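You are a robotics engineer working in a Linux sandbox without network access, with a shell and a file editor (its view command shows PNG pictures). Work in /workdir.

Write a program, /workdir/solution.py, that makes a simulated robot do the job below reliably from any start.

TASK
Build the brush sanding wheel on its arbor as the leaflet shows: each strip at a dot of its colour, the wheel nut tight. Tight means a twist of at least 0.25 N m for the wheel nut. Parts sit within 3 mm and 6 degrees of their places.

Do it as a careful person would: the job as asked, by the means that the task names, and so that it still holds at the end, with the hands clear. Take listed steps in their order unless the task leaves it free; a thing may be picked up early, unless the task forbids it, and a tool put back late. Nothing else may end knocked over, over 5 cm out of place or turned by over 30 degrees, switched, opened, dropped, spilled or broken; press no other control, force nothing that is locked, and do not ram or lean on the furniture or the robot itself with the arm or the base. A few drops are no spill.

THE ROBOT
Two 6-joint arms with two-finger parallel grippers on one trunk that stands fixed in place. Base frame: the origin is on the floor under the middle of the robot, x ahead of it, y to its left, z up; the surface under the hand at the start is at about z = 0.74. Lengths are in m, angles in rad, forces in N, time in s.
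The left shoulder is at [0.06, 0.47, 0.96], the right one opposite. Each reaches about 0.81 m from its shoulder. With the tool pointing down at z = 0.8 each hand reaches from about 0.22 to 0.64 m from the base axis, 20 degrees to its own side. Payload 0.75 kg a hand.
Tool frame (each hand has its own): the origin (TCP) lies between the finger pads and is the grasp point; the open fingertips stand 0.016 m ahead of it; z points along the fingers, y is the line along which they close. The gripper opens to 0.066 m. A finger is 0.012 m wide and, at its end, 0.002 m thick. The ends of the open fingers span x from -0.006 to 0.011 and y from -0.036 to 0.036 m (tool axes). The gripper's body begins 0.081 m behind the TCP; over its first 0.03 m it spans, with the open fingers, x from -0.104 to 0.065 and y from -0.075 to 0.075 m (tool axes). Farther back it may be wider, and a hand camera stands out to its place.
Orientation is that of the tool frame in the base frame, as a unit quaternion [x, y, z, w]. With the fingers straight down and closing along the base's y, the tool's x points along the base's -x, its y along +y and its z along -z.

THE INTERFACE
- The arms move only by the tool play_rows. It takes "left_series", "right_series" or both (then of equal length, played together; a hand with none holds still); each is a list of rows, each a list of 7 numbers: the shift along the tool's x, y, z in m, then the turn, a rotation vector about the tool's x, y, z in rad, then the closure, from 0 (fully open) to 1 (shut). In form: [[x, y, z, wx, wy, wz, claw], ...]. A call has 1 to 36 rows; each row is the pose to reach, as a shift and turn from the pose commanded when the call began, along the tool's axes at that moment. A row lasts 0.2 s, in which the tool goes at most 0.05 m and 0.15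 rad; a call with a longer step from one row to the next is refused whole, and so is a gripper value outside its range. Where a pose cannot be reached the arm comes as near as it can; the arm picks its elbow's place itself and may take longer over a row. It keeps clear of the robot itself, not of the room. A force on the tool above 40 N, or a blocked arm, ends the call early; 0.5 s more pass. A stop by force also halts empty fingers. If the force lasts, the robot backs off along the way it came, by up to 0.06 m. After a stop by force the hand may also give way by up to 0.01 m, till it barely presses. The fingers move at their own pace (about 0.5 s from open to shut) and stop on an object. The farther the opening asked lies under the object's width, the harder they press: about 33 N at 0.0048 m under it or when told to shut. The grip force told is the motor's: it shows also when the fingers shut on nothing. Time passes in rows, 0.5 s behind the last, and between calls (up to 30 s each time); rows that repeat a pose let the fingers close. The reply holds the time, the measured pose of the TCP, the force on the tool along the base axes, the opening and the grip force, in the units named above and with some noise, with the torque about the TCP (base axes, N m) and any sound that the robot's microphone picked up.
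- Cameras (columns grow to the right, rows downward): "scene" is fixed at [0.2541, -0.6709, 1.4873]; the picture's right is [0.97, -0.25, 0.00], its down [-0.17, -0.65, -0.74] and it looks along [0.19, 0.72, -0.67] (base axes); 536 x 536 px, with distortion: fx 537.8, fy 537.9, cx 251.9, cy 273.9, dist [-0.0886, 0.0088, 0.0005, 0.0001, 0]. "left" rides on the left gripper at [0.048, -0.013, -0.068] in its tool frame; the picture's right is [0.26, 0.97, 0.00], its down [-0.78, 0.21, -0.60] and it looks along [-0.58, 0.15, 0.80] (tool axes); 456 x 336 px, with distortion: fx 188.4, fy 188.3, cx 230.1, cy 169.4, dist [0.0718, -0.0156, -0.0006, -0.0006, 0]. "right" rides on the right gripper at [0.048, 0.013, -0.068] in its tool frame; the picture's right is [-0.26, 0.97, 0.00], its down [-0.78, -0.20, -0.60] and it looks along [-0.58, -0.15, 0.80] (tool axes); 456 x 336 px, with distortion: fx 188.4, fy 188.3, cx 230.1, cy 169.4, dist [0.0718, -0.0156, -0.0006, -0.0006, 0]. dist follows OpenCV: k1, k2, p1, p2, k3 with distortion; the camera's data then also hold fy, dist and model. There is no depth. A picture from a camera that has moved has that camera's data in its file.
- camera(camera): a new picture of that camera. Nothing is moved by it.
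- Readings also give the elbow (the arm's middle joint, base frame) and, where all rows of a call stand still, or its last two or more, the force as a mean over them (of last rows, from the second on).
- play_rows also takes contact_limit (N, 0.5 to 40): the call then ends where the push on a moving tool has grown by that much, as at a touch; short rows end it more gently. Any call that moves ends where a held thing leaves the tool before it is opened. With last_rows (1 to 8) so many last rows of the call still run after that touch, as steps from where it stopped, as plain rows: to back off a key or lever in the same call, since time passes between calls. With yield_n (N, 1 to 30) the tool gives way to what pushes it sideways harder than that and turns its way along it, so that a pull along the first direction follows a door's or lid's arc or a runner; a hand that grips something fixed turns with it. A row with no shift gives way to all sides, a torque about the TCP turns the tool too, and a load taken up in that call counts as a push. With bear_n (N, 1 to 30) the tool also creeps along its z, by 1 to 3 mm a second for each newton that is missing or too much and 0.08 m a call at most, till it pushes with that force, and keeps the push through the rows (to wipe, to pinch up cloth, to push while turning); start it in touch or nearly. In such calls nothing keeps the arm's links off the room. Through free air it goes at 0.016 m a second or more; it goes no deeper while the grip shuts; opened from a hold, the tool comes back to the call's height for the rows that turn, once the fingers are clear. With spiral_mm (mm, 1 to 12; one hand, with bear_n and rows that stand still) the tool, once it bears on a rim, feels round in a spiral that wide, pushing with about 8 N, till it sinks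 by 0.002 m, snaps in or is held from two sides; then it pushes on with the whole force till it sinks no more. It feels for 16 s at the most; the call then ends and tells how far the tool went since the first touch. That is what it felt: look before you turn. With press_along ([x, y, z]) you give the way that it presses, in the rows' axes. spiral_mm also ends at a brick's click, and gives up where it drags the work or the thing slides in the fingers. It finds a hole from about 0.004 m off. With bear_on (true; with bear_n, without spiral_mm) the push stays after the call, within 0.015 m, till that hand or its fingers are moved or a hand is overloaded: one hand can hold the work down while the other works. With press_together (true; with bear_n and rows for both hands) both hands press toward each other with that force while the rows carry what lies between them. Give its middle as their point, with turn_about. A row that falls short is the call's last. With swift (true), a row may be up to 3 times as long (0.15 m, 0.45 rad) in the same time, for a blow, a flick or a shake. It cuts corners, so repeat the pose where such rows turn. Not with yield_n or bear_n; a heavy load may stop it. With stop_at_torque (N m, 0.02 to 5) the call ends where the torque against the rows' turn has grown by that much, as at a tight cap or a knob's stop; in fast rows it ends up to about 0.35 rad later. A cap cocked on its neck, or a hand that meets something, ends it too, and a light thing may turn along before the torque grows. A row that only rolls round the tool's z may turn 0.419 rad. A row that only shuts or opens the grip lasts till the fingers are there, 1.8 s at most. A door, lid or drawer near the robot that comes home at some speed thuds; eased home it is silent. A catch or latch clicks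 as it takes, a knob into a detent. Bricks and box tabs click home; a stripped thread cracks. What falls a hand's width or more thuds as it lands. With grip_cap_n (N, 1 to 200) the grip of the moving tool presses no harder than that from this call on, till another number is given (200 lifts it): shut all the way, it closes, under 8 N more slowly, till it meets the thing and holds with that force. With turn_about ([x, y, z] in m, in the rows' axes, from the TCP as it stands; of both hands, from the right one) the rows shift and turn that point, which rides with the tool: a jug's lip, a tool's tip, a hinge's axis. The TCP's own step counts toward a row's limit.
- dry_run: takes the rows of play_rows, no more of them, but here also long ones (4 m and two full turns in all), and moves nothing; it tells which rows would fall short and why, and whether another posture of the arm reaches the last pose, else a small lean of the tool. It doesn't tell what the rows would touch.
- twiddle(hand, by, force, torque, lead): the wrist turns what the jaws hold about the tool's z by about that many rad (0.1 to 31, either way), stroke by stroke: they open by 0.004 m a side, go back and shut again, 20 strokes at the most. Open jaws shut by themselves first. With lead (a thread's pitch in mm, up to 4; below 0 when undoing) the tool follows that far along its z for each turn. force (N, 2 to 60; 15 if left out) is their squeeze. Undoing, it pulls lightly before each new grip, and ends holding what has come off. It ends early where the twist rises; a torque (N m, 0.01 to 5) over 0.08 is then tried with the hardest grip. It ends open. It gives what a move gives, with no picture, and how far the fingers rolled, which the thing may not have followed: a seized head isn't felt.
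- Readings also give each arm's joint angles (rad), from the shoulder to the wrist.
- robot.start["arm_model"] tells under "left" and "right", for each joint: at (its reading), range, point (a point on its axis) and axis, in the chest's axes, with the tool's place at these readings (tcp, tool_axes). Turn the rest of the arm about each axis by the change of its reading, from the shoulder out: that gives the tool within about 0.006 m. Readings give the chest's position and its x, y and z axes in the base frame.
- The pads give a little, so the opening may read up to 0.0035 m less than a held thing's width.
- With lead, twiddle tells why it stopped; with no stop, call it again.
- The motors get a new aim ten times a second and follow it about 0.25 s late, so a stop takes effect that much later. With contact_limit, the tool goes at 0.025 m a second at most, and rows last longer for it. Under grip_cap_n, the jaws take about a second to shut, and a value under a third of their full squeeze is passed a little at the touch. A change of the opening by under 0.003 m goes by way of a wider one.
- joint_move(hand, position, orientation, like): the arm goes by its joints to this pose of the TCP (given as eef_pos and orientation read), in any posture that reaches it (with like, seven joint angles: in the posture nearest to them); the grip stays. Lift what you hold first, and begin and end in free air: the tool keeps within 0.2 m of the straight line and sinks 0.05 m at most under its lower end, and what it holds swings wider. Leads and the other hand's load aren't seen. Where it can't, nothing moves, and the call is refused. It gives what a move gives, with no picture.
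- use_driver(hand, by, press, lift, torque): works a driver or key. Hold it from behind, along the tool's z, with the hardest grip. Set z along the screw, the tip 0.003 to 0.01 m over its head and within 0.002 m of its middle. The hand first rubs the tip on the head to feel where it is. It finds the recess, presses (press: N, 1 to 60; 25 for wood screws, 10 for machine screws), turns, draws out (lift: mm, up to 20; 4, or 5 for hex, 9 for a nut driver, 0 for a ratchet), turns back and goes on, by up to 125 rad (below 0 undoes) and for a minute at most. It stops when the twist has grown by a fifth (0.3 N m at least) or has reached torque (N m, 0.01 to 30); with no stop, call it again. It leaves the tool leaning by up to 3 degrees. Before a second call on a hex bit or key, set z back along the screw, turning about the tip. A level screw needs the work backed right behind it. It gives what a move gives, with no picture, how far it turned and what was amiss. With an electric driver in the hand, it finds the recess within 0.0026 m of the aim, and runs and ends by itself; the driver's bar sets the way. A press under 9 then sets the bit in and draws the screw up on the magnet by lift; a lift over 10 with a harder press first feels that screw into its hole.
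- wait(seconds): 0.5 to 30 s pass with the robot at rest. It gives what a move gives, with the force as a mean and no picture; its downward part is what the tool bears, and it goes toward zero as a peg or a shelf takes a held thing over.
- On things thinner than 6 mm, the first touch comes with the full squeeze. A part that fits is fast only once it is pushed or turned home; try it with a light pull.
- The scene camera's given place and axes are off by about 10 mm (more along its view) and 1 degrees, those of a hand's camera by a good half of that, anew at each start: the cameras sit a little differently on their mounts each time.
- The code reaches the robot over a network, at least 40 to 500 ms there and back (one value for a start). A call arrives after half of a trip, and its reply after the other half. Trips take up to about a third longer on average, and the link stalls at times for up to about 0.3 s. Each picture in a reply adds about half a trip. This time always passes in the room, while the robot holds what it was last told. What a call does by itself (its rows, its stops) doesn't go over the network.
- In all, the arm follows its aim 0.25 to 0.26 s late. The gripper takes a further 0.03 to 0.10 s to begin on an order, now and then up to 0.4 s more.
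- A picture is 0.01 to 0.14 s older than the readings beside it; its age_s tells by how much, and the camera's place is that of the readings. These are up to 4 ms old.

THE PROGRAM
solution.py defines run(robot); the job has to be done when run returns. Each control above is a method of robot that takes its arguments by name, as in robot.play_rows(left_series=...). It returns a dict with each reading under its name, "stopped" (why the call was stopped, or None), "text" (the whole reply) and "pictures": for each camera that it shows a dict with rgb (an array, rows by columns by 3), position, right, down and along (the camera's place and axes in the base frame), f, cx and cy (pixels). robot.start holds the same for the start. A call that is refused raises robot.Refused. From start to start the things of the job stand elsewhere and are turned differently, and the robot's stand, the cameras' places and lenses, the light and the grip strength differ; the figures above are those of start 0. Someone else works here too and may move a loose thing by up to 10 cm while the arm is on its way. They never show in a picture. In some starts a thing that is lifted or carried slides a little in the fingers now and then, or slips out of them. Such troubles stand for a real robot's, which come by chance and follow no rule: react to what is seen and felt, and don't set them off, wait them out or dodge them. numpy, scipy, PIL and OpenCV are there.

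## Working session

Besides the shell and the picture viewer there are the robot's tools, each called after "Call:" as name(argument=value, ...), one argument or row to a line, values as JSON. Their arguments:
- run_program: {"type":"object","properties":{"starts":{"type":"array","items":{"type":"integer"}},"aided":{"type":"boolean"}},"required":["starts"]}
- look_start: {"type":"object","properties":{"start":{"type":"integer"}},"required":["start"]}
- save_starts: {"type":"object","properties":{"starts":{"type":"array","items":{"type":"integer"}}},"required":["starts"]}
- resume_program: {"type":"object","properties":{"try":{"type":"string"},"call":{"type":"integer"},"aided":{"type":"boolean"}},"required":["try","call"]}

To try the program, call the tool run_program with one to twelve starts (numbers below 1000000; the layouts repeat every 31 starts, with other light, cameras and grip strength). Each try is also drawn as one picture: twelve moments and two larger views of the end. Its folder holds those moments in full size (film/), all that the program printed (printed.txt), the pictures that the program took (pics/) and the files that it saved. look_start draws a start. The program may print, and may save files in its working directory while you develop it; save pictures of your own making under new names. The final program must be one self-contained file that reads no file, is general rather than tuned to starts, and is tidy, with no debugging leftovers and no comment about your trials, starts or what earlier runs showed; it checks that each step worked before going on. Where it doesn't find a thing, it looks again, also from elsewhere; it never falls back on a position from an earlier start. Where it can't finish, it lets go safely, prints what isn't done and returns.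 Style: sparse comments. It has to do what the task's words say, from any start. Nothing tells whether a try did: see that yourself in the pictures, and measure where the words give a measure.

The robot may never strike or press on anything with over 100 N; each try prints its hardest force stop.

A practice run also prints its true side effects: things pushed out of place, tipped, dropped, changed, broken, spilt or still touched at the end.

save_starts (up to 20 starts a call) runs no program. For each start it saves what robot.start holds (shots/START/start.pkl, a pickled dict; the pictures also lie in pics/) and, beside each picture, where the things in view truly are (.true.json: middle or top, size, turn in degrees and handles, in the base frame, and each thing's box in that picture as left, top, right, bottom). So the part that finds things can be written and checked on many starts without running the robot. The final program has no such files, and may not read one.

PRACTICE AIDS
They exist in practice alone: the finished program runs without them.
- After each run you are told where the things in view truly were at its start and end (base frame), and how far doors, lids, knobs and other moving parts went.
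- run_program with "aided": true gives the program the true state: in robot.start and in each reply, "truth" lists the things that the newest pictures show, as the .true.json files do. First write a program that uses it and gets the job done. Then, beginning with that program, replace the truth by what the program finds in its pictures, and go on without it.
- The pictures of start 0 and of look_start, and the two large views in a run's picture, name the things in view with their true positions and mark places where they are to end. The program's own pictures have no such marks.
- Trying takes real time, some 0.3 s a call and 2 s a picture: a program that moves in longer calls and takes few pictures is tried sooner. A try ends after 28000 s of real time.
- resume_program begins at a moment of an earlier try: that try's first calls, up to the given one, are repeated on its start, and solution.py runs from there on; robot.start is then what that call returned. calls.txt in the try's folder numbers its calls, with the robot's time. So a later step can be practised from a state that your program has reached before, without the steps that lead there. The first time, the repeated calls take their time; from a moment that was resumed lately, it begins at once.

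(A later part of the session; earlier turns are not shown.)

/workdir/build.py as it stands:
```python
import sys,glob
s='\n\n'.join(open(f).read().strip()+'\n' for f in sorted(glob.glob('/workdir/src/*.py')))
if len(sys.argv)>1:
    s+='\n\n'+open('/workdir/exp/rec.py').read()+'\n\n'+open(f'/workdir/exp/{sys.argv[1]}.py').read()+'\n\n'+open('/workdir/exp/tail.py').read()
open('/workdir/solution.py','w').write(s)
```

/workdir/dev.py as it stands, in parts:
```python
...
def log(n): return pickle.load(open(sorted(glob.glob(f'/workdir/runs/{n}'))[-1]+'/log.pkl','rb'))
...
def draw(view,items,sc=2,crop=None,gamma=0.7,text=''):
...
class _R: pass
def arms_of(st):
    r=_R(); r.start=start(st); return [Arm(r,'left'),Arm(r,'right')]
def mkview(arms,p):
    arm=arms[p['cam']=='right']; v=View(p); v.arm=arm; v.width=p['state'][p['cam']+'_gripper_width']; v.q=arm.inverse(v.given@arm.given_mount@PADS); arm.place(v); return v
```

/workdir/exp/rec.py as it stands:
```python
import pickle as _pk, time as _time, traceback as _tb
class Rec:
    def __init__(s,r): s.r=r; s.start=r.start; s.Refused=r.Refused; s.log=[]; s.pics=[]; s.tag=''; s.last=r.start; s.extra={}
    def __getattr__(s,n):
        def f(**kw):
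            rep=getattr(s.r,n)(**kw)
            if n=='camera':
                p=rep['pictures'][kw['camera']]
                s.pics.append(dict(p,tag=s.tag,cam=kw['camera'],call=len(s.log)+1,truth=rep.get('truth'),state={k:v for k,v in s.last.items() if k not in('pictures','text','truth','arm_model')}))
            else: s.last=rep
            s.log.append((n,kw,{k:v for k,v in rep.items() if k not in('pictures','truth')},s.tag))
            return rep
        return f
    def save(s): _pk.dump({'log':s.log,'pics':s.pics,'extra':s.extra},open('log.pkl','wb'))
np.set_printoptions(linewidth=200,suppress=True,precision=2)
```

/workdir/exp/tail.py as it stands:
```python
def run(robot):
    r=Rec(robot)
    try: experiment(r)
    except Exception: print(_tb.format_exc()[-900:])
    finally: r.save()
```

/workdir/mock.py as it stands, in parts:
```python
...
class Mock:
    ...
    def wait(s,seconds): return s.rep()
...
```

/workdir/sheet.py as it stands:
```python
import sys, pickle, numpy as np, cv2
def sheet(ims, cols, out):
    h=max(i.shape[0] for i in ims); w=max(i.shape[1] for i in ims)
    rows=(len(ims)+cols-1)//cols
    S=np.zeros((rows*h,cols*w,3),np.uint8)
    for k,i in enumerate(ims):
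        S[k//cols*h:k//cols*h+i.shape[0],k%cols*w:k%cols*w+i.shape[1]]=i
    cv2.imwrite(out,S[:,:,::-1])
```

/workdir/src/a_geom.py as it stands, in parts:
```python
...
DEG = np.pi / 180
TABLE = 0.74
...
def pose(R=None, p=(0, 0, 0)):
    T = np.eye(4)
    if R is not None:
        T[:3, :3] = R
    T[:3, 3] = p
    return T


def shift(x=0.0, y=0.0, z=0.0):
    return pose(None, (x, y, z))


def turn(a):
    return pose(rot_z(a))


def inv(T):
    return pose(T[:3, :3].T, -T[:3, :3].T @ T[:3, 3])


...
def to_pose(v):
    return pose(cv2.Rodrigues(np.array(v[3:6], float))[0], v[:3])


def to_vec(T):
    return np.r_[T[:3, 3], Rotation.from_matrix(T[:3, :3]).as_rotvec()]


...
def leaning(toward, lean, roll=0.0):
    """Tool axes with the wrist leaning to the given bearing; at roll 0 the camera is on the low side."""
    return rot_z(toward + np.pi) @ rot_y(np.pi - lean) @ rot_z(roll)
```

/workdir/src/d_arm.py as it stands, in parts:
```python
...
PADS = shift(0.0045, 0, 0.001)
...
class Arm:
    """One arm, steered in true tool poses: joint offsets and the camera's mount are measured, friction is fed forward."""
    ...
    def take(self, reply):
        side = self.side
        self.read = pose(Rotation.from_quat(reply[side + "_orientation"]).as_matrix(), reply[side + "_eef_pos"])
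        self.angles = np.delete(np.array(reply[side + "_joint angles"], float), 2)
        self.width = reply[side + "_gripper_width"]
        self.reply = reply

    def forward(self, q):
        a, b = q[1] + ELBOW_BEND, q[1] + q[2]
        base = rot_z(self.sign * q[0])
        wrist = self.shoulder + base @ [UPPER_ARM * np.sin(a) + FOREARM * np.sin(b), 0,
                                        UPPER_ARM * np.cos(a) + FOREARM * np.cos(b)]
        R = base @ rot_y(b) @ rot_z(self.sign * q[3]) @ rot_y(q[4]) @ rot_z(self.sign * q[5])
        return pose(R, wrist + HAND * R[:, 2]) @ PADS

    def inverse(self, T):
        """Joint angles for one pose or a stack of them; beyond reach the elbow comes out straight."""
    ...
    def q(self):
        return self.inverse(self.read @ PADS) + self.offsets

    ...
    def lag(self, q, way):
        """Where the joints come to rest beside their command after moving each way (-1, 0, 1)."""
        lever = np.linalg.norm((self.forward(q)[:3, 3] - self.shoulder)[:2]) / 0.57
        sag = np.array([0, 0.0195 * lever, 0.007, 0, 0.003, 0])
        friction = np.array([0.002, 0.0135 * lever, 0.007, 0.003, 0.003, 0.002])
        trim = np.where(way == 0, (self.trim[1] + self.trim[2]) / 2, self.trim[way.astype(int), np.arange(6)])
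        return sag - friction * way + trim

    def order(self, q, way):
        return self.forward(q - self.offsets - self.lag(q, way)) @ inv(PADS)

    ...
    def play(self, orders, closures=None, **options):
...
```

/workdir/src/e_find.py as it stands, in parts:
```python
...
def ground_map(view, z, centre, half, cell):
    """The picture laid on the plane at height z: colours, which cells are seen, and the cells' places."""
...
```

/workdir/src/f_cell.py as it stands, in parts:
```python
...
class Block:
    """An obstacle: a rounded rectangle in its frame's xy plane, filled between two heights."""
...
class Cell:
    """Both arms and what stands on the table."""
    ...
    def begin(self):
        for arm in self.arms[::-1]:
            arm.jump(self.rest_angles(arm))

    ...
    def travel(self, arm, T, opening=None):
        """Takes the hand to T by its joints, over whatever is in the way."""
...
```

```bash
cd /workdir && for s in 14 0 12; do head -4 runs/010_start$s/printed.txt; done; cat > t.py <<'E'
from dev import *
st=int(sys.argv[1]); L=log(f'010_start{st}'); arms=arms_of(st); C={}
a,b=map(int,sys.argv[2:4])
for i,(n,kw,rep,tag) in enumerate(L['log']):
    if n=='joint_move': C[kw['hand']]=pose(Rotation.from_quat(kw['orientation']).as_matrix(),kw['position'])
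    elif n=='play_rows':
        for arm in arms:
            rows=kw.get(arm.side+'_series')
            if not rows: continue
            Q=[arm.inverse(C[arm.side]@to_pose(np.array(r[:6]))@PADS) for r in rows]
            C[arm.side]=C[arm.side]@to_pose(np.array(rows[-1][:6])); q0=arm.q; arm.take(rep)
            if a<=i<b: print(i,tag,arm.side[0],len(rows),'q',arm.q.round(2),'moved',((arm.q-q0)*1000).round(1),'lag',((arm.q-Q[-1])*1000).round(1),'push',((Q[max(-2,-len(Q))]-Q[-1])*1000).round(1),rep['stopped'] or '')
E
python3 t.py 14 130 185
```

```text
[532.83  32.91 740.38] 0.0018011553315659806 [0.79 0.77 0.5  0.42 0.6  1.05 0.7  0.41 0.65 0.46 0.5  0.65 0.53 0.87] [array([  6.22,   1.41,  -4.75, -22.11, -33.89,  24.96]), array([-13.85,  -0.62,   0.86,  33.39, -38.65,   1.23])] 108.7
rack 0.65 260 [ 1.3   5.34  1.11 11.93 24.17  6.87]
rack 0.74 271 [-0.06  8.48  2.99 44.81 -2.9  -1.93]
pre 0.65 259 [ 1.36  5.23  1.52 10.62 26.14  2.19]
[526.02  30.88 740.3 ] 0.0004152867658437 [0.65 0.96 0.53 0.71 0.58 1.16 0.78 0.41 0.55 0.39 0.48 0.83 0.74 1.11] [array([ 3.28,  1.47, -4.35, -4.43, -1.99, 76.69]), array([ 14.36,   2.63,  -7.81, -40.25,  -2.09,  29.4 ])] 93.8
rack 0.68 257 [  2.13  -5.94   1.29 -25.34  15.14 -41.74]
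rack 0.65 299 [-0.33  1.78  3.27 38.2  17.91 -2.85]
pre 0.67 258 [ 0.58 -1.74  1.68 12.94 28.68 -4.59]
[528.84  33.8  740.4 ] 0.0018963529911805049 [1.01 0.66 0.8  0.99 0.58 1.28 1.24 0.61 0.76 0.67 0.51 0.57 0.54 0.7 ] [array([-10.09,  -0.59,  -0.85,  16.04,  -7.98,  38.97]), array([-27.17,  -7.06,   4.58,  75.02, -18.27,  -1.86])] 94.1
rack 0.67 258 [-1.26 -1.69  1.13  9.28 27.8  -5.12]
rack 0.63 272 [-1.96  2.94  3.25 54.93  1.64 -8.08]
pre 0.59 257 [-1.92 -0.14  1.84  9.44 30.14 -6.31]
131 rack r 27 q [ 0.81 -0.02  2.6  -1.45  0.39  1.97] moved [  372.     -7.1   156.7 -1844.9   -12.4  2738.3] lag [ 2.2  1.2 -3.1  4.2  1.   0.7] push [ -0. -75.  -0.   0.  -0.  -0.] 
133 pre r 4 q [ 0.74  0.17  2.53 -1.84  0.36  2.34] moved [ -70.7  190.6  -68.4 -395.1  -23.1  368.2] lag [ -2.9   3.1  15.6 -23.4  -2.5  22.8] push [ 15.2 -46.3  19.8  82.6  -1.  -76.6] 
134 pre r 3 q [ 0.74  0.18  2.52 -1.83  0.36  2.32] moved [ -0.4   3.   -4.3  13.4   0.1 -16.4] lag [ -5.3  14.    4.3 -13.   -5.3   8.4] push [ 2.   7.9 -7.   3.   3.  -2. ] 
135 pre r 3 q [ 0.75  0.18  2.52 -1.81  0.37  2.3 ] moved [ 10.2  -0.5   0.1  19.9   8.9 -14.2] lag [ 2.9 14.5  3.3  4.4  1.2 -3.4] push [ 4.1 -6.9  5.9  5.4  5.4 -4.4] 
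136 pre r 3 q [ 0.75  0.18  2.53 -1.82  0.37  2.31] moved [ -2.    0.    3.1 -11.1  -0.6   7.9] lag [ 2.8 15.4  5.3 -4.3  0.9  2.2] push [-2.1 -7.7  7.  -3.  -5.2  2.1] 
137 pre r 3 q [ 0.74  0.17  2.53 -1.8   0.37  2.3 ] moved [-4.4 -8.   1.1 14.9 -1.9 -7.8] lag [-0.3  8.3  6.5  8.9 -1.  -4.7] push [-3.3 -8.6 -6.8  1.3 -0.  -1.2] 
139 at r 1 q [ 0.74  0.17  2.53 -1.81  0.37  2.31] moved [ 1.8  1.  -1.1 -1.6 -0.6  3.6] lag [ 1.5  9.3  5.5  7.3 -1.6 -1.2] push [0. 0. 0. 0. 0. 0.] 
141 shut r 5 q [ 0.74  0.04  2.51 -1.39  0.37  1.86] moved [  -0.4 -130.   -13.2  416.7    1.1 -450.6] lag [  0.5  19.5  16.5 -14.5  -7.3  12. ] push [  0.1  25.2   4.7 -85.   -6.   91.5] 
143 up r 2 q [ 0.74 -0.13  2.47 -0.91  0.47  1.34] moved [  -3.8 -170.3  -46.8  477.1   94.1 -520.1] lag [ -3.3  14.6  18.9 -14.6 -11.6   7.4] push [  -0.    78.6   30.6 -211.3  -62.4  229.5] 
144 up r 25 q [ 0.84  0.35  2.    0.77  0.47 -1.32] moved [   99.7   479.7  -464.3  1683.3     6.  -2655.8] lag [  1.3   2.2  21.2 -10.7  -5.9  13.2] push [ -3.9 -19.3  18.9 -67.8  -0.3 106.9] 
146 carried r 3 q [ 0.84  0.45  2.    0.94  0.42 -1.51] moved [  -4.4   99.9   -5.6  172.6  -56.2 -196.2] lag [ 2.9  9.7 12.3  3.5 -1.  -1.4] push [  1.4 -33.1   3.2 -60.   14.5  68.6] 
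147 carried r 3 q [ 0.84  0.45  2.    0.96  0.41 -1.54] moved [  4.1   1.5   3.2  20.   -0.9 -25.4] lag [  4.3  15.3   7.8  11.   -4.  -13.6] push [ 2.7  9.3  7.4 -1.1  5.2  1. ] 
148 carried r 3 q [ 0.84  0.45  2.    0.96  0.42 -1.54] moved [-1.3  2.2 -2.5  0.4  3.2  0.8] lag [  4.5  17.1   6.1  13.8  -2.7 -15.2] push [-1.2  9.6 -6.5  3.5  7.1 -3.4] 
149 carried r 3 q [ 0.84  0.45  2.    0.96  0.42 -1.53] moved [-1.4 -1.1  5.1 -7.9  2.5 11.6] lag [ 4.  16.5 11.1  8.3 -0.9 -6. ] push [-2.2 -9.1  6.4  1.1  7.8 -1. ] 
150 carried r 3 q [ 0.83  0.45  1.99  0.96  0.42 -1.53] moved [-6.1 -0.1 -7.2  1.7 -3.7 -7.2] lag [ -1.6  16.4   5.8  11.1  -4.2 -13.2] push [-2.6 -0.  -4.5 -0.  -7.4  0. ] 
151 carried r 3 q [ 0.83  0.46  1.99  0.97  0.41 -1.54] moved [ 3.   5.7 -0.8 11.2 -4.1 -4.9] lag [-0.6 11.7  3.6  1.1 -3.5  6.7] push [ 0.6  9.2  3.5  1.8 -6.3  1.1] 
152 carried r 3 q [ 0.83  0.46  2.    0.97  0.41 -1.54] moved [ 1.1 -0.6  1.5 -1.5 -0.9 -3.8] lag [ 0.5 11.1  5.1 -0.4 -4.5  2.9] push [0. 0. 0. 0. 0. 0.] 
154 let r 4 q [ 0.79  0.32  2.07  0.84  0.48 -1.44] moved [ -41.4 -135.7   71.  -124.9   66.5   99. ] lag [ -0.6  29.    3.9  14.9  -5.9 -15.4] push [ 10.1  34.6 -14.9  31.9 -18.  -26.9] 
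156 stands r 2 q [ 0.79  0.23  2.04  0.68  0.57 -1.27] moved [  -3.2  -89.1  -24.9 -165.7   92.5  178.1] lag [ -2.6  28.8  16.3  12.9  -3.6 -16.9] push [ -0.   45.1  17.5  77.1 -46.  -88. ] 
157 stands r 15 q [ 0.61  0.34  2.31  1.93  0.82 -2.61] moved [ -177.3   105.9   268.5  1250.1   249.4 -1347.7] lag [-2.4  5.2  2.  -6.  -4.1 -3.9] push [ 11.5  -6.9 -17.8 -83.9 -16.3  89.7] 
158 stands r 2 q [ 0.61  0.47  2.3   2.03  0.88 -2.77] moved [   0.5  136.    -9.7  106.6   58.  -154.9] lag [ -4.8   2.8  12.6 -10.3  -2.4   1. ] push [ -2.2 -69.    8.2 -55.8 -26.9  75. ] 
160 pre r 4 q [ 0.7   0.59  2.19  2.13  0.85 -2.79] moved [  85.5  117.2 -111.    94.6  -27.5  -23.1] lag [-1.3 10.1 17.2  4.9  8.  -8.9] push [-20.1 -27.3  30.9 -20.2   8.6   2.1] 
161 pre r 3 q [ 0.7   0.59  2.18  2.12  0.84 -2.78] moved [ 1.1 -0.  -7.1 -7.7 -7.2  7.6] lag [ 1.2 21.1  5.1  1.4 -5.1 -2.6] push [  1.4 -11.1  -5.   -4.2  -5.9   1.3] 
162 pre r 3 q [ 0.7   0.58  2.18  2.12  0.85 -2.79] moved [-1.9 -9.2  0.5 -1.2  6.5 -5.1] lag [-0.4 14.3  5.3 -1.7  0.5 -7.3] push [ -1.2 -13.5   4.8   2.4   5.    0. ] 
163 pre r 3 q [ 0.7   0.59  2.18  2.12  0.84 -2.78] moved [-0.7  8.9 -3.1 -1.7 -5.8 12.1] lag [-1.6 22.2  2.2 -5.8 -3.6  4.8] push [ 0.7 12.4 -0.   4.7 -3.3  0.9] 
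164 pre r 3 q [ 0.7   0.59  2.18  2.13  0.84 -2.79] moved [ 3.6 -5.8  0.3 11.1 -1.4 -9.5] lag [ 1.2 18.8  2.5  2.9 -5.6 -2.3] push [  1.5 -10.    4.8   7.1   2.7   1.5] 
165 pre r 1 q [ 0.7   0.59  2.18  2.13  0.84 -2.79] moved [ 0.2  0.2  0.2  0.6  0.2 -0.6] lag [ 1.4 19.   2.7  3.4 -5.4 -2.8] push [0. 0. 0. 0. 0. 0.] 
166 pre r 5 q [ 0.7   0.47  2.21  2.04  0.8  -2.68] moved [  -2.  -117.5   25.4  -88.6  -46.4  108.9] lag [ 0.8 26.7  2.2  4.7  0.9 -8.9] push [  0.4  22.8  -3.1  19.1   9.3 -25.7] 
168 up r 3 q [ 0.72  0.55  2.19  2.16  0.78 -2.78] moved [  24.    78.6  -10.9  119.3  -14.8 -102.7] lag [-5.8  4.8 13.4 -9.6  2.4  3.7] push [ -9.8 -27.7   5.7 -41.4   4.9  35.9] 
169 up r 3 q [ 0.73  0.55  2.2   2.17  0.79 -2.8 ] moved [  3.6   1.6   0.4   7.5   5.3 -13.9] lag [-1.4 10.   9.  -1.1  0.7 -1.8] push [ 0.8 10.3 -6.   5.7  3.9  2.1] 
170 up r 3 q [ 0.73  0.56  2.19  2.18  0.78 -2.8 ] moved [ 4.5  9.  -3.6 14.4 -5.2 -4.7] lag [ 2.4 16.7  7.2 12.6 -2.7 -6.6] push [ 1.4 12.7 -7.9  6.4 -2.   0. ] 
171 up r 3 q [ 0.73  0.57  2.18  2.18  0.79 -2.8 ] moved [ -0.   11.5 -10.9  -2.8   4.7  -4.3] lag [ 3.5 15.  -0.6  3.  -4.5  1.7] push [-0.3 12.5 -8.4 -4.   1.8  2.2] 
172 up r 3 q [ 0.73  0.57  2.18  2.18  0.79 -2.81] moved [ 0.5 -0.4  0.7  4.5  0.7 -7.7] lag [ 4.  14.7  0.2  7.4 -3.8 -6. ] push [0. 0. 0. 0. 0. 0.] 
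174 let r 4 q [ 0.65  0.46  2.3   2.09  0.82 -2.8 ] moved [ -85.7 -111.7  119.1  -92.6   31.    11.6] lag [ -0.1  35.2  -5.    6.7  -2.2 -10.3] push [ 22.   29.9 -29.   26.2  -6.3  -8.1] 
176 stands r 2 q [ 0.65  0.33  2.31  1.98  0.76 -2.65] moved [   0.6 -130.8   13.  -109.8  -54.5  146. ] lag [  2.5  33.5   3.5  20.3   6.5 -21.1] push [ -0.   67.7  -1.3  65.9  29.7 -88.7] 
177 stands r 36 q [ 0.89  0.36  2.07  0.87  0.87 -0.83] moved [  244.3    38.3  -241.4 -1108.3   104.1  1826.3] lag [ -295.9   -36.3   312.   1311.5  -135.3 -2175. ] push [ -15.    -2.1   15.1   67.    -6.5 -111.2] 
178 stands r 3 q [ 0.89  0.31  2.1   1.03  0.78 -0.71] moved [  3.3 -53.9  25.7 155.9 -92.9 118.1] lag [ -337.7   -96.3   382.9  1668.5  -247.7 -2390.3] push [ -15.    -2.    15.1   67.    -6.5 -111.2] 
179 stands r 20 q [ 0.74  0.53  1.98  1.03  1.37 -1.27] moved [-152.7  221.8 -113.1   -3.2  593.5 -555.4] lag [ -490.4    49.7   238.8  1711.3   432.7 -3023.1] push [ -14.9  -49.4   66.8   36.7 -102.8  -85.7] 
181 pre r 31 q [ 0.78  1.06  1.38  0.61  2.19 -1.89] moved [  35.3  526.4 -599.9 -415.6  819.4 -622.2] lag [ -416.5   530.8  -391.6  1341.7  1329.7 -3676.9] push [ -17.8  -53.4   73.4   32.5 -108.5  -87.5] 
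182 pre r 36 q [ 0.78  1.06  1.38  0.6   2.19 -1.9 ] moved [ 3.1  0.6 -0.9 -6.3  0.7 -7.8] lag [  82.8  651.2 -697.9 -440.1 1333.3 -936. ] push [-30.4  36.9 -30.   -8.3 103.7 -78.1] 
183 pre r 14 q [ 0.74  0.41  2.11  1.07  1.14 -1.14] moved [  -40.6  -653.7   730.1   465.2 -1043.7   758. ] lag [ -452.5  -109.6   331.7  1796.4   289.4 -2927.6] push [  1.4 -12.8   6.   -4.2  -2.7  -0.9] 
184 pre r 34 q [ 0.71  0.96  1.52  0.45  2.19 -2.03] moved [ -29.9  556.9 -590.7 -621.1 1042.6 -892.2] lag [ -484.8   445.   -256.7  1177.6  1334.4 -3822.3] push [ 3.8 10.4 -3.6 -6.6 -5.1  1.5] 
```

```bash
cd /workdir && cat > t.py <<'E'
from dev import *
L=log('010_start14')
n,kw,rep,tag=L['log'][177]; print(rep['text'][:900]); print(np.array(kw['right_series'])[[0,10,20,25,28,29,30,31,32,35]])
print([k for k in rep])
L=log('010_start0'); print(L['log'][-1][2]['text'][:400])
E
python3 t.py; sed -n 176,180p runs/010_start14/calls.txt | cut -c1-200
```

```text
t: 316.2
left_eef_pos: [0.2959, 0.5155, 1.002]
left_orientation: [0.009, 1.0, -0.013, -0.011]
left_wrist_force: [0.2, 0.5, 0.0]
left_torque: [0.02, 0.0, 0.0]
left_gripper_width: 0.0205
left_finger_force: 0.0
left_joint angles: [-0.208, -0.356, 0.0, 2.128, 0.021, 1.396, -0.229]
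left_elbow: [0.013, 0.4599, 1.2618]
right_eef_pos: [0.1995, -0.1118, 0.8289]
right_orientation: [-0.489, 0.816, 0.297, -0.083]
right_wrist_force: [-6.9, -7.4, 2.2]
right_torque: [0.1, -0.2, -0.25]
right_gripper_width: 0.0241
right_finger_force: 0.0
right_joint angles: [0.892, 0.365, 0.0, 2.07, 0.869, 0.869, -0.826]
right_elbow: [0.1621, -0.3439, 1.2189]
right hand out of reach, approached as far as the arm can: row 18 (row 18: the arm would meet the robot's body; short by 0.006 m and 0.105 rad)
right joints allow a turn about the tool's z of: [3.84, -2.094]
chest position: [-0.0001, 0.0, 0.96]
chest axes: [[1.0, 0.
[[ 0.004  0.012  0.01  -0.061  0.011  0.05   0.636]
 [ 0.01   0.098  0.024 -0.395  0.395  0.484  0.636]
 [ 0.042  0.117  0.013 -0.137  0.951  0.788  0.636]
 [ 0.048  0.099  0.009  0.216  1.081  0.892  0.636]
 [ 0.044  0.081  0.009  0.463  1.067  0.946  0.636]
 [ 0.041  0.075  0.01   0.547  1.045  0.964  0.636]
 [ 0.037  0.068  0.011  0.63   1.014  0.982  0.636]
 [ 0.033  0.061  0.012  0.71   0.975  1.     0.636]
 [ 0.027  0.054  0.013  0.789  0.926  1.019  0.636]
 [ 0.005  0.034  0.018  0.998  0.733  1.079  0.636]]
['stopped', 'text', 't', 'left_eef_pos', 'left_orientation', 'left_wrist_force', 'left_torque', 'left_gripper_width', 'left_finger_force', 'left_joint angles', 'left_elbow', 'right_eef_pos', 'right_orientation', 'right_wrist_force', 'right_torque', 'right_gripper_width', 'right_finger_force', 'right_joint angles', 'right_elbow', 'right hand out of reach, approached as far as the arm can', "right joints allow a turn about the tool's z of", 'chest position', 'chest axes']
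t: 289.2
left_eef_pos: [0.2999, 0.519, 1.0011]
left_orientation: [0.034, 0.999, -0.003, 0.0]
left_wrist_force: [0.1, 0.0, -0.8]
left_torque: [0.05, 0.01, -0.01]
left_gripper_width: 0.0659
left_finger_force: 0.1
left_joint angles: [-0.206, -0.356, 0.0, 2.131, 0.005, 1.367, -0.276]
left_elbow: [0.0121, 0.46, 1.262]
right_eef_pos: [0.2138, -0.3047, 0.8574]
right_orientation: [0.644, -0.203, -0.626, 0
176 310.4 s camera
177 311.8 s play_rows
178 316.2 s play_rows
179 317.5 s play_rows
180 319.5 s play_rows
```

```bash
cd /workdir && cat > exp/e2.py <<'E'
def gB(side,th): return pose(leaning(side*np.pi/2,th),(0.025,0,0.051))@shift(z=-0.007)
def experiment(r):
    out=open('out.txt','w'); c=Cell(r); c.begin(); rng=np.random.default_rng(0)
    c.fixed=[Block(shift(z=TABLE),0.1,half=(2,2))]
    L=c.arms[0]
    for y in (0.45,0.35,0.25,0.15,0.0):
        res=[]
        for z in (0.78,0.85,0.95,1.05):
            A=pose(leaning(np.pi/2,0.5),(0.33,y,z))@inv(PADS)
            rows=[[*to_vec(inv(L.command)@shift(-0.01*k)@A).tolist(),0.] for k in range(30)]
            t=r.dry_run(left_series=rows)['text']; res.append(t[:110].replace('\n',' '))
        print(y,res,file=out)
    for arm,slot,th in ((c.arms[0],210,0.8),(c.arms[0],0,1.05),(c.arms[1],300,0.9)):
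        T=shift(0.50,0.03,0.90)@turn(slot*DEG)@shift(0.022)@gB(1 if slot==0 else -1,th)
        c.travel(arm,T); q0=arm.inverse(T); dq=q0-arm.inverse(shift(z=0.004)@T); way=np.where(dq<0,-1.,1.)
        J=np.array([(arm.forward(q0+1e-5*e)[:3,3]-T[:3,3])/1e-5 for e in np.eye(6)]).T
        d=np.abs(arm.lag(q0,np.ones(6))-arm.lag(q0,np.zeros(6)))
        print(arm.side,q0.round(2),dq*1000,file=out)
        for name in ('step','slow','dither','vert'):
            E=[]
            for k in range(6):
                q=q0+rng.uniform(-1,1,6)*0.002; back=way*np.array([8,12,12,14,14,14])*1e-3; z=np.zeros(6)
                if name=='step': O=[arm.order(q-back,-way)]*2+[arm.order(q-back*0.5,way),arm.order(q,way)]
                if name=='slow': O=[arm.order(q-back,-way)]*2+[arm.order(q-back*f,way) for f in (1,.75,.5,.25,0)]
                if name=='dither': O=[arm.order(q+way*d*a,z) for a in (1.8,-1.5,1.25,-1.05,0.9,-0.7,0.5,-0.3,0)]
                if name=='vert': O=[arm.order(q-back-dq*1.5,-way)]*2+[arm.order(q-dq*1.5-back*0.4,way)]+[arm.order(q-dq*f,way) for f in (1.5,1,0.5,0)]
                arm.play(O); e1=arm.q-q; arm.take(r.wait(seconds=2.0)); E.append(np.r_[e1,J@e1,J@(arm.q-q-e1)]*1000)
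            E=np.array(E); print(name,'mean',E.mean(0).round(1),'\n      sd',E[1:].std(0).round(2),file=out)
    out.close()
E
python3 build.py e2
```

```text
(no output)
```

Call:
run_program(
  starts=[14,3],
  aided=true,
)

```text
start 14: the program ran to its end; ended at 384 s after 170 calls; force stops 0; side effects: none; picture: runs/011_start14/film.png
truly, at the start (base frame, m): spacer collar middle [0.426, -0.017, 0.748], turned -178.0 degrees; flange middle [0.547, 0.143, 0.745], turned -2.0 degrees; flange middle [0.544, -0.169, 0.745], turned 51.0 degrees; slotted hub middle [0.428, 0.137, 0.77], turned 146.0 degrees; coarse brush strip middle [0.429, 0.312, 0.778], turned -79.0 degrees; coarse brush strip middle [0.469, 0.32, 0.778], turned -79.0 degrees; coarse brush strip middle [0.508, 0.327, 0.778], turned -79.0 degrees; coarse brush strip middle [0.547, 0.335, 0.778], turned -79.0 degrees; coarse brush strip middle [0.586, 0.343, 0.778], turned -79.0 degrees; coarse brush strip middle [0.625, 0.351, 0.778], turned -79.0 degrees; fine brush strip middle [0.345, -0.299, 0.778], turned -82.0 degrees; fine brush strip middle [0.384, -0.294, 0.778], turned -82.0 degrees; fine brush strip middle [0.424, -0.289, 0.778], turned -82.0 degrees; fine brush strip middle [0.463, -0.283, 0.778], turned -82.0 degrees; fine brush strip middle [0.503, -0.278, 0.778], turned -82.0 degrees; fine brush strip middle [0.543, -0.273, 0.778], turned -82.0 degrees
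truly, at the end (base frame, m): spacer collar middle [0.426, -0.017, 0.748], turned -178.0 degrees; flange middle [0.547, 0.143, 0.745], turned -2.0 degrees; flange middle [0.544, -0.169, 0.745], turned 51.0 degrees; slotted hub middle [0.428, 0.137, 0.77], turned 146.0 degrees; coarse brush strip middle [0.429, 0.312, 0.778], turned -79.0 degrees; coarse brush strip middle [0.469, 0.32, 0.778], turned -79.0 degrees; coarse brush strip middle [0.508, 0.327, 0.778], turned -79.0 degrees; coarse brush strip middle [0.547, 0.335, 0.778], turned -79.0 degrees; coarse brush strip middle [0.586, 0.343, 0.778], turned -79.0 degrees; coarse brush strip middle [0.625, 0.351, 0.778], turned -79.0 degrees; fine brush strip middle [0.345, -0.299, 0.778], turned -82.0 degrees; fine brush strip middle [0.384, -0.294, 0.778], turned -82.0 degrees; fine brush strip middle [0.424, -0.289, 0.778], turned -82.0 degrees; fine brush strip middle [0.463, -0.283, 0.778], turned -82.0 degrees; fine brush strip middle [0.503, -0.278, 0.778], turned -82.0 degrees; fine brush strip middle [0.543, -0.273, 0.778], turned -82.0 degrees

start 3: the program ran to its end; ended at 356 s after 170 calls; force stops 0; side effects: none; picture: runs/011_start3/film.png
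truly, at the start (base frame, m): spacer collar middle [0.436, 0.086, 0.748], turned 128.0 degrees; flange middle [0.598, 0.266, 0.745], turned -62.0 degrees; flange middle [0.606, 0.106, 0.745], turned -76.0 degrees; slotted hub middle [0.442, 0.448, 0.77], turned -59.0 degrees; coarse brush strip middle [0.328, 0.179, 0.778], turned -60.0 degrees; coarse brush strip middle [0.363, 0.199, 0.778], turned -60.0 degrees; coarse brush strip middle [0.398, 0.219, 0.778], turned -60.0 degrees; coarse brush strip middle [0.432, 0.239, 0.778], turned -60.0 degrees; coarse brush strip middle [0.467, 0.259, 0.778], turned -60.0 degrees; coarse brush strip middle [0.502, 0.279, 0.778], turned -60.0 degrees; fine brush strip middle [0.509, -0.315, 0.778], turned -85.0 degrees; fine brush strip middle [0.549, -0.311, 0.778], turned -85.0 degrees; fine brush strip middle [0.589, -0.308, 0.778], turned -85.0 degrees; fine brush strip middle [0.628, -0.305, 0.778], turned -85.0 degrees; fine brush strip middle [0.668, -0.302, 0.778], turned -85.0 degrees; fine brush strip middle [0.708, -0.298, 0.778], turned -85.0 degrees
truly, at the end (base frame, m): spacer collar middle [0.436, 0.086, 0.748], turned 128.0 degrees; flange middle [0.598, 0.266, 0.745], turned -62.0 degrees; flange middle [0.606, 0.106, 0.745], turned -76.0 degrees; slotted hub middle [0.442, 0.448, 0.77], turned -59.0 degrees; coarse brush strip middle [0.328, 0.179, 0.778], turned -60.0 degrees; coarse brush strip middle [0.363, 0.199, 0.778], turned -60.0 degrees; coarse brush strip middle [0.398, 0.219, 0.778], turned -60.0 degrees; coarse brush strip middle [0.432, 0.239, 0.778], turned -60.0 degrees; coarse brush strip middle [0.467, 0.259, 0.778], turned -60.0 degrees; coarse brush strip middle [0.502, 0.279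, 0.778], turned -60.0 degrees; fine brush strip middle [0.509, -0.315, 0.778], turned -85.0 degrees; fine brush strip middle [0.549, -0.311, 0.778], turned -85.0 degrees; fine brush strip middle [0.589, -0.308, 0.778], turned -85.0 degrees; fine brush strip middle [0.628, -0.305, 0.778], turned -85.0 degrees; fine brush strip middle [0.668, -0.302, 0.778], turned -85.0 degrees; fine brush strip middle [0.708, -0.298, 0.778], turned -85.0 degrees
```

```bash
cd /workdir; cat runs/011_start14/out.txt; tail -27 runs/011_start3/out.txt
```

```text
0.45 ['left hand would fall short: row 10, 11, 12, 13, 14, 15, 16, 17, 18, 19, 20, 21, 22, 23, 24, 25, 26, 27, 28, 29', 'left hand would fall short: row 12, 13, 14, 15, 16, 17, 18, 19, 20, 21, 22, 23, 24, 25, 26, 27, 28, 29, 30 (ro', 'left hand would fall short: row 19, 20, 21, 22, 23, 24, 25, 26, 27, 28, 29, 30 (row 19: the arm would meet the', 'left hand would fall short: row 26, 27, 28, 29, 30 (row 26: joint 5 at its end (1 is at the shoulder); short b']
0.35 ['left hand would fall short: row 11, 12, 13, 14, 15, 16, 17, 18, 19, 20, 21, 22, 23, 24, 25, 26, 27, 28, 29, 30', 'left hand would fall short: row 13, 14, 15, 16, 17, 18, 19, 20, 21, 22, 23, 24, 25, 26, 27, 28, 29, 30 (row 13', 'every row is in reach', 'every row is in reach']
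0.25 ['left hand would fall short: row 11, 12, 13, 14, 15, 16, 17, 18, 19, 20, 21, 22, 23, 24, 25, 26, 27, 28, 29, 30', 'left hand would fall short: row 14, 15, 16, 17, 18, 19, 20, 21, 22, 23, 24, 25, 26, 27, 28, 29, 30 (row 14: th', 'every row is in reach', 'every row is in reach']
0.15 ['left hand would fall short: row 11, 12, 13, 14, 15, 16, 17, 18, 19, 20, 21, 22, 23, 24, 25, 26, 27, 28, 29, 30', 'left hand would fall short: row 14, 15, 16, 17, 18, 19, 20, 21, 22, 23, 24, 25, 26, 27, 28, 29, 30 (row 14: th', 'every row is in reach', 'every row is in reach']
0.0 ['left hand would fall short: row 11, 12, 13, 14, 15, 16, 17, 18, 19, 20, 21, 22, 23, 24, 25, 26, 27, 28, 29, 30', 'left hand would fall short: row 14, 15, 16, 17, 18, 19, 20, 21, 22, 23, 24, 25, 26, 27, 28, 29, 30 (row 14: th', 'every row is in reach', 'every row is in reach']
left [ 0.8   0.46  1.46  0.4   0.47 -0.53] [  0.     4.64   6.46   8.29 -10.25  -9.31]
step mean [ 0.1 -0.2 -2.7 -6.2  0.6  6.7  0.6 -0.1  1.  -0.4  0.1 -1.1] 
      sd [1.82 2.48 4.56 9.25 4.31 8.39 1.06 0.36 1.13 0.2  0.03 0.21]
slow mean [-1.2 -1.6  4.3  4.8 -5.1 -4.   0.3  0.6 -0.1 -0.4 -0.1 -1. ] 
      sd [1.17 1.49 4.88 4.38 6.29 6.16 0.44 0.73 0.56 0.43 0.52 0.23]
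dither mean [ 0.3  2.8 -0.8 -5.8  3.   6.5 -0.2  0.3 -1.9  0.  -0.1  0.4] 
      sd [0.5  2.82 4.69 5.95 5.02 4.03 0.88 1.03 1.56 0.24 0.23 0.39]
vert mean [ 0.5 -2.5  3.7 -1.  -5.1  1.3 -0.1  0.2  0.5 -0.3  0.  -1. ] 
      sd [1.06 1.37 2.59 2.58 2.64 3.01 0.48 0.44 0.46 0.22 0.05 0.08]
left [ 0.49  0.82  0.96  1.09  1.04 -1.52] [  0.     3.88   6.31   5.27  -4.75 -10.45]
step mean [-1.2 -1.9 10.4 -4.1 -3.4 -6.2 -0.2  1.8 -3.3 -0.2 -0.1 -1.1] 
      sd [ 2.41  3.88 11.33  3.1   3.52  6.14  0.91  1.5   1.5   0.19  0.14  0.44]
slow mean [-0.4 -1.6  6.  -6.7 -4.3 -3.   0.2  1.2 -2.2 -0.3 -0.  -1.1] 
      sd [1.01 2.37 4.63 2.9  2.21 1.76 0.58 0.44 0.35 0.2  0.16 0.31]
dither mean [-0.5  2.5  0.1 -7.3 -0.8  1.4  0.4  0.9 -2.7  0.1 -0.1  0.4] 
      sd [2.28 2.25 5.12 1.36 3.13 1.86 1.8  0.74 1.7  0.24 0.08 0.26]
vert mean [ 0.1  0.9 -0.  -7.9 -1.3  0.8  0.3  0.7 -1.7 -0.2 -0.1 -1.3] 
      sd [1.39 2.71 4.73 3.58 2.77 3.41 0.67 0.56 0.77 0.14 0.14 0.52]
right [ 0.86  0.58  1.31 -0.63  0.46  0.79] [  0.     4.51   6.12 -12.41  -8.64  13.87]
step mean [ 0.1 -0.1  2.9 -0.2 -2.7  1.3 -0.4  0.  -0.9 -0.2  0.1 -1.1] 
      sd [ 0.97  2.87  7.5  11.3   6.11 12.35  0.54  1.11  1.63  0.53  0.4   0.42]
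slow mean [ 0.7 -0.7  2.6 -5.2 -1.2  6.  -0.3 -0.1 -0.3 -0.5 -0.1 -1.2] 
      sd [1.43 2.43 4.58 6.34 3.69 6.29 0.41 0.85 0.53 0.13 0.16 0.14]
dither mean [ 0.8  3.5  1.7 -0.1 -0.9  3.5 -0.6  0.2 -2.9  0.   0.   0.5] 
      sd [1.42 1.27 3.86 5.02 4.91 4.84 0.57 0.82 1.21 0.05 0.16 0.35]
vert mean [ 2.3 -1.8  4.7 -3.5 -3.   4.9 -1.5  0.6 -0.4 -0.1 -0.2 -1.1] 
      sd [1.21 2.93 6.43 8.35 4.81 9.23 0.85 0.53 0.18 0.11 0.06 0.34]
left [ 0.8   0.46  1.46  0.4   0.47 -0.53] [  0.     4.64   6.46   8.29 -10.25  -9.31]
step mean [ 0.  -0.1 -0.5 -4.   0.9  0.6  0.2  0.2  0.  -0.3  0.1 -1.2] 
      sd [1.56 1.62 3.68 6.01 4.24 5.9  0.57 0.59 0.41 0.24 0.1  0.3 ]
slow mean [-0.8 -0.8  3.1  0.9 -4.3 -2.5  0.4  0.6 -0.2 -0.3  0.  -1.2] 
      sd [1.79 0.81 1.99 8.79 0.81 9.91 0.5  0.45 0.41 0.08 0.17 0.33]
dither mean [ 0.2  2.6  2.1 -5.1  1.4  2.1 -0.4  0.7 -2.8  0.1 -0.1  0.6] 
      sd [1.05 1.94 1.62 8.32 1.24 9.08 0.94 0.85 1.22 0.16 0.1  0.26]
vert mean [ 0.1  0.   1.1  1.7  0.  -2.9 -0.3  0.  -0.4 -0.2  0.2 -1. ] 
      sd [0.8  1.34 2.44 5.97 1.94 5.53 0.23 0.45 0.22 0.15 0.11 0.31]
left [ 0.49  0.82  0.96  1.09  1.04 -1.52] [  0.     3.88   6.31   5.27  -4.75 -10.45]
step mean [-1.3  3.  -4.1 -7.8  2.3  2.   0.8  1.  -1.6 -0.4  0.  -1.5] 
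      sd [0.56 1.73 4.38 3.18 2.26 5.95 0.16 0.41 0.36 0.2  0.11 0.37]
slow mean [-1.5  1.8 -0.1 -5.9 -0.6 -1.2  0.9  1.3 -1.9 -0.1  0.  -1.1] 
      sd [0.75 1.42 3.06 4.23 2.81 5.31 0.39 0.12 0.39 0.15 0.14 0.18]
dither mean [-0.3  3.6  1.2 -6.4 -0.9 -0.   0.2  0.8 -3.6 -0.  -0.   0.3] 
      sd [1.03 2.67 3.02 1.09 2.   2.12 0.44 0.54 1.97 0.22 0.13 0.17]
vert mean [-0.8  1.4  2.  -5.7 -1.4 -1.5  0.4  1.1 -2.5 -0.1 -0.  -1.3] 
      sd [0.49 1.14 0.69 1.97 1.85 2.24 0.38 0.27 0.47 0.15 0.11 0.4 ]
right [ 0.86  0.58  1.31 -0.63  0.46  0.79] [  0.     4.51   6.12 -12.41  -8.64  13.87]
step mean [-0.8 -1.8  2.4  2.4 -1.6  0.5 -0.1 -0.4  0.2 -0.1 -0.2 -1.4] 
      sd [1.37 1.03 1.21 5.26 1.82 6.71 0.3  0.27 0.35 0.06 0.11 0.29]
slow mean [-1.4 -0.6  2.1 -2.1 -2.8  5.2  0.5 -0.6 -0.2 -0.4  0.  -1.5] 
      sd [0.99 1.43 2.23 4.14 3.77 4.4  0.17 0.11 0.53 0.16 0.1  0.63]
dither mean [-0.4  1.4  3.3  8.8 -0.1 -5.8 -0.9 -0.5 -2.8  0.2 -0.1  0.6] 
      sd [0.84 1.94 1.25 5.22 3.72 6.4  0.65 0.44 1.26 0.21 0.23 0.21]
vert mean [ 0.  -1.2  1.4  1.4 -1.2  1.5 -0.3  0.   0.2 -0.3 -0.2 -1.1] 
      sd [1.19 1.24 3.33 5.06 3.83 6.32 0.38 0.62 0.19 0.14 0.09 0.16]
```

```bash
cd /workdir && cat >> dev.py <<'E'
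def cal(name):
    L=log(name); arms=arms_of(int(name.split('start')[1])%31) if 'start' not in L['extra'] else None
    if arms is None:
        r=_R(); r.start=L['extra']['start']; arms=[Arm(r,'left'),Arm(r,'right')]
    for a,o,m in zip(arms,L['extra']['offsets'],L['extra']['mounts']): a.offsets=o; a.mount=m
    return L,arms
def mosaic(views,z=TABLE,cell=0.002):
    best=None
    for v in views:
        rgb,seen,P=ground_map(v,z,(0.52,0.03),(0.33,0.56),cell); d=np.where(seen,np.linalg.norm(P-v.T[:3,3],axis=-1)**2/(v.T[2,3]-z),9)
        if best is None: best=np.full(d.shape,8.); im=np.zeros(rgb.shape)
        m=d<best; best[m]=d[m]; im[m]=rgb[m]
    return im[::-1,::-1].astype(np.uint8).copy()
E
cat > t.py <<'E'
from dev import *
ims=[]
for st in (14,12):
    L,arms=cal(f'010_start{st}'); V=[mkview(arms,p) for p in L['pics'] if p['tag']=='survey']
    ims.append(mosaic(V[:14]))
ims+=[draw(V[k],[],1,None,0.8) for k in (2,12)]
sheet(ims,2,'v/a.png')
E
python3 t.py
```

```text
(no output)
```

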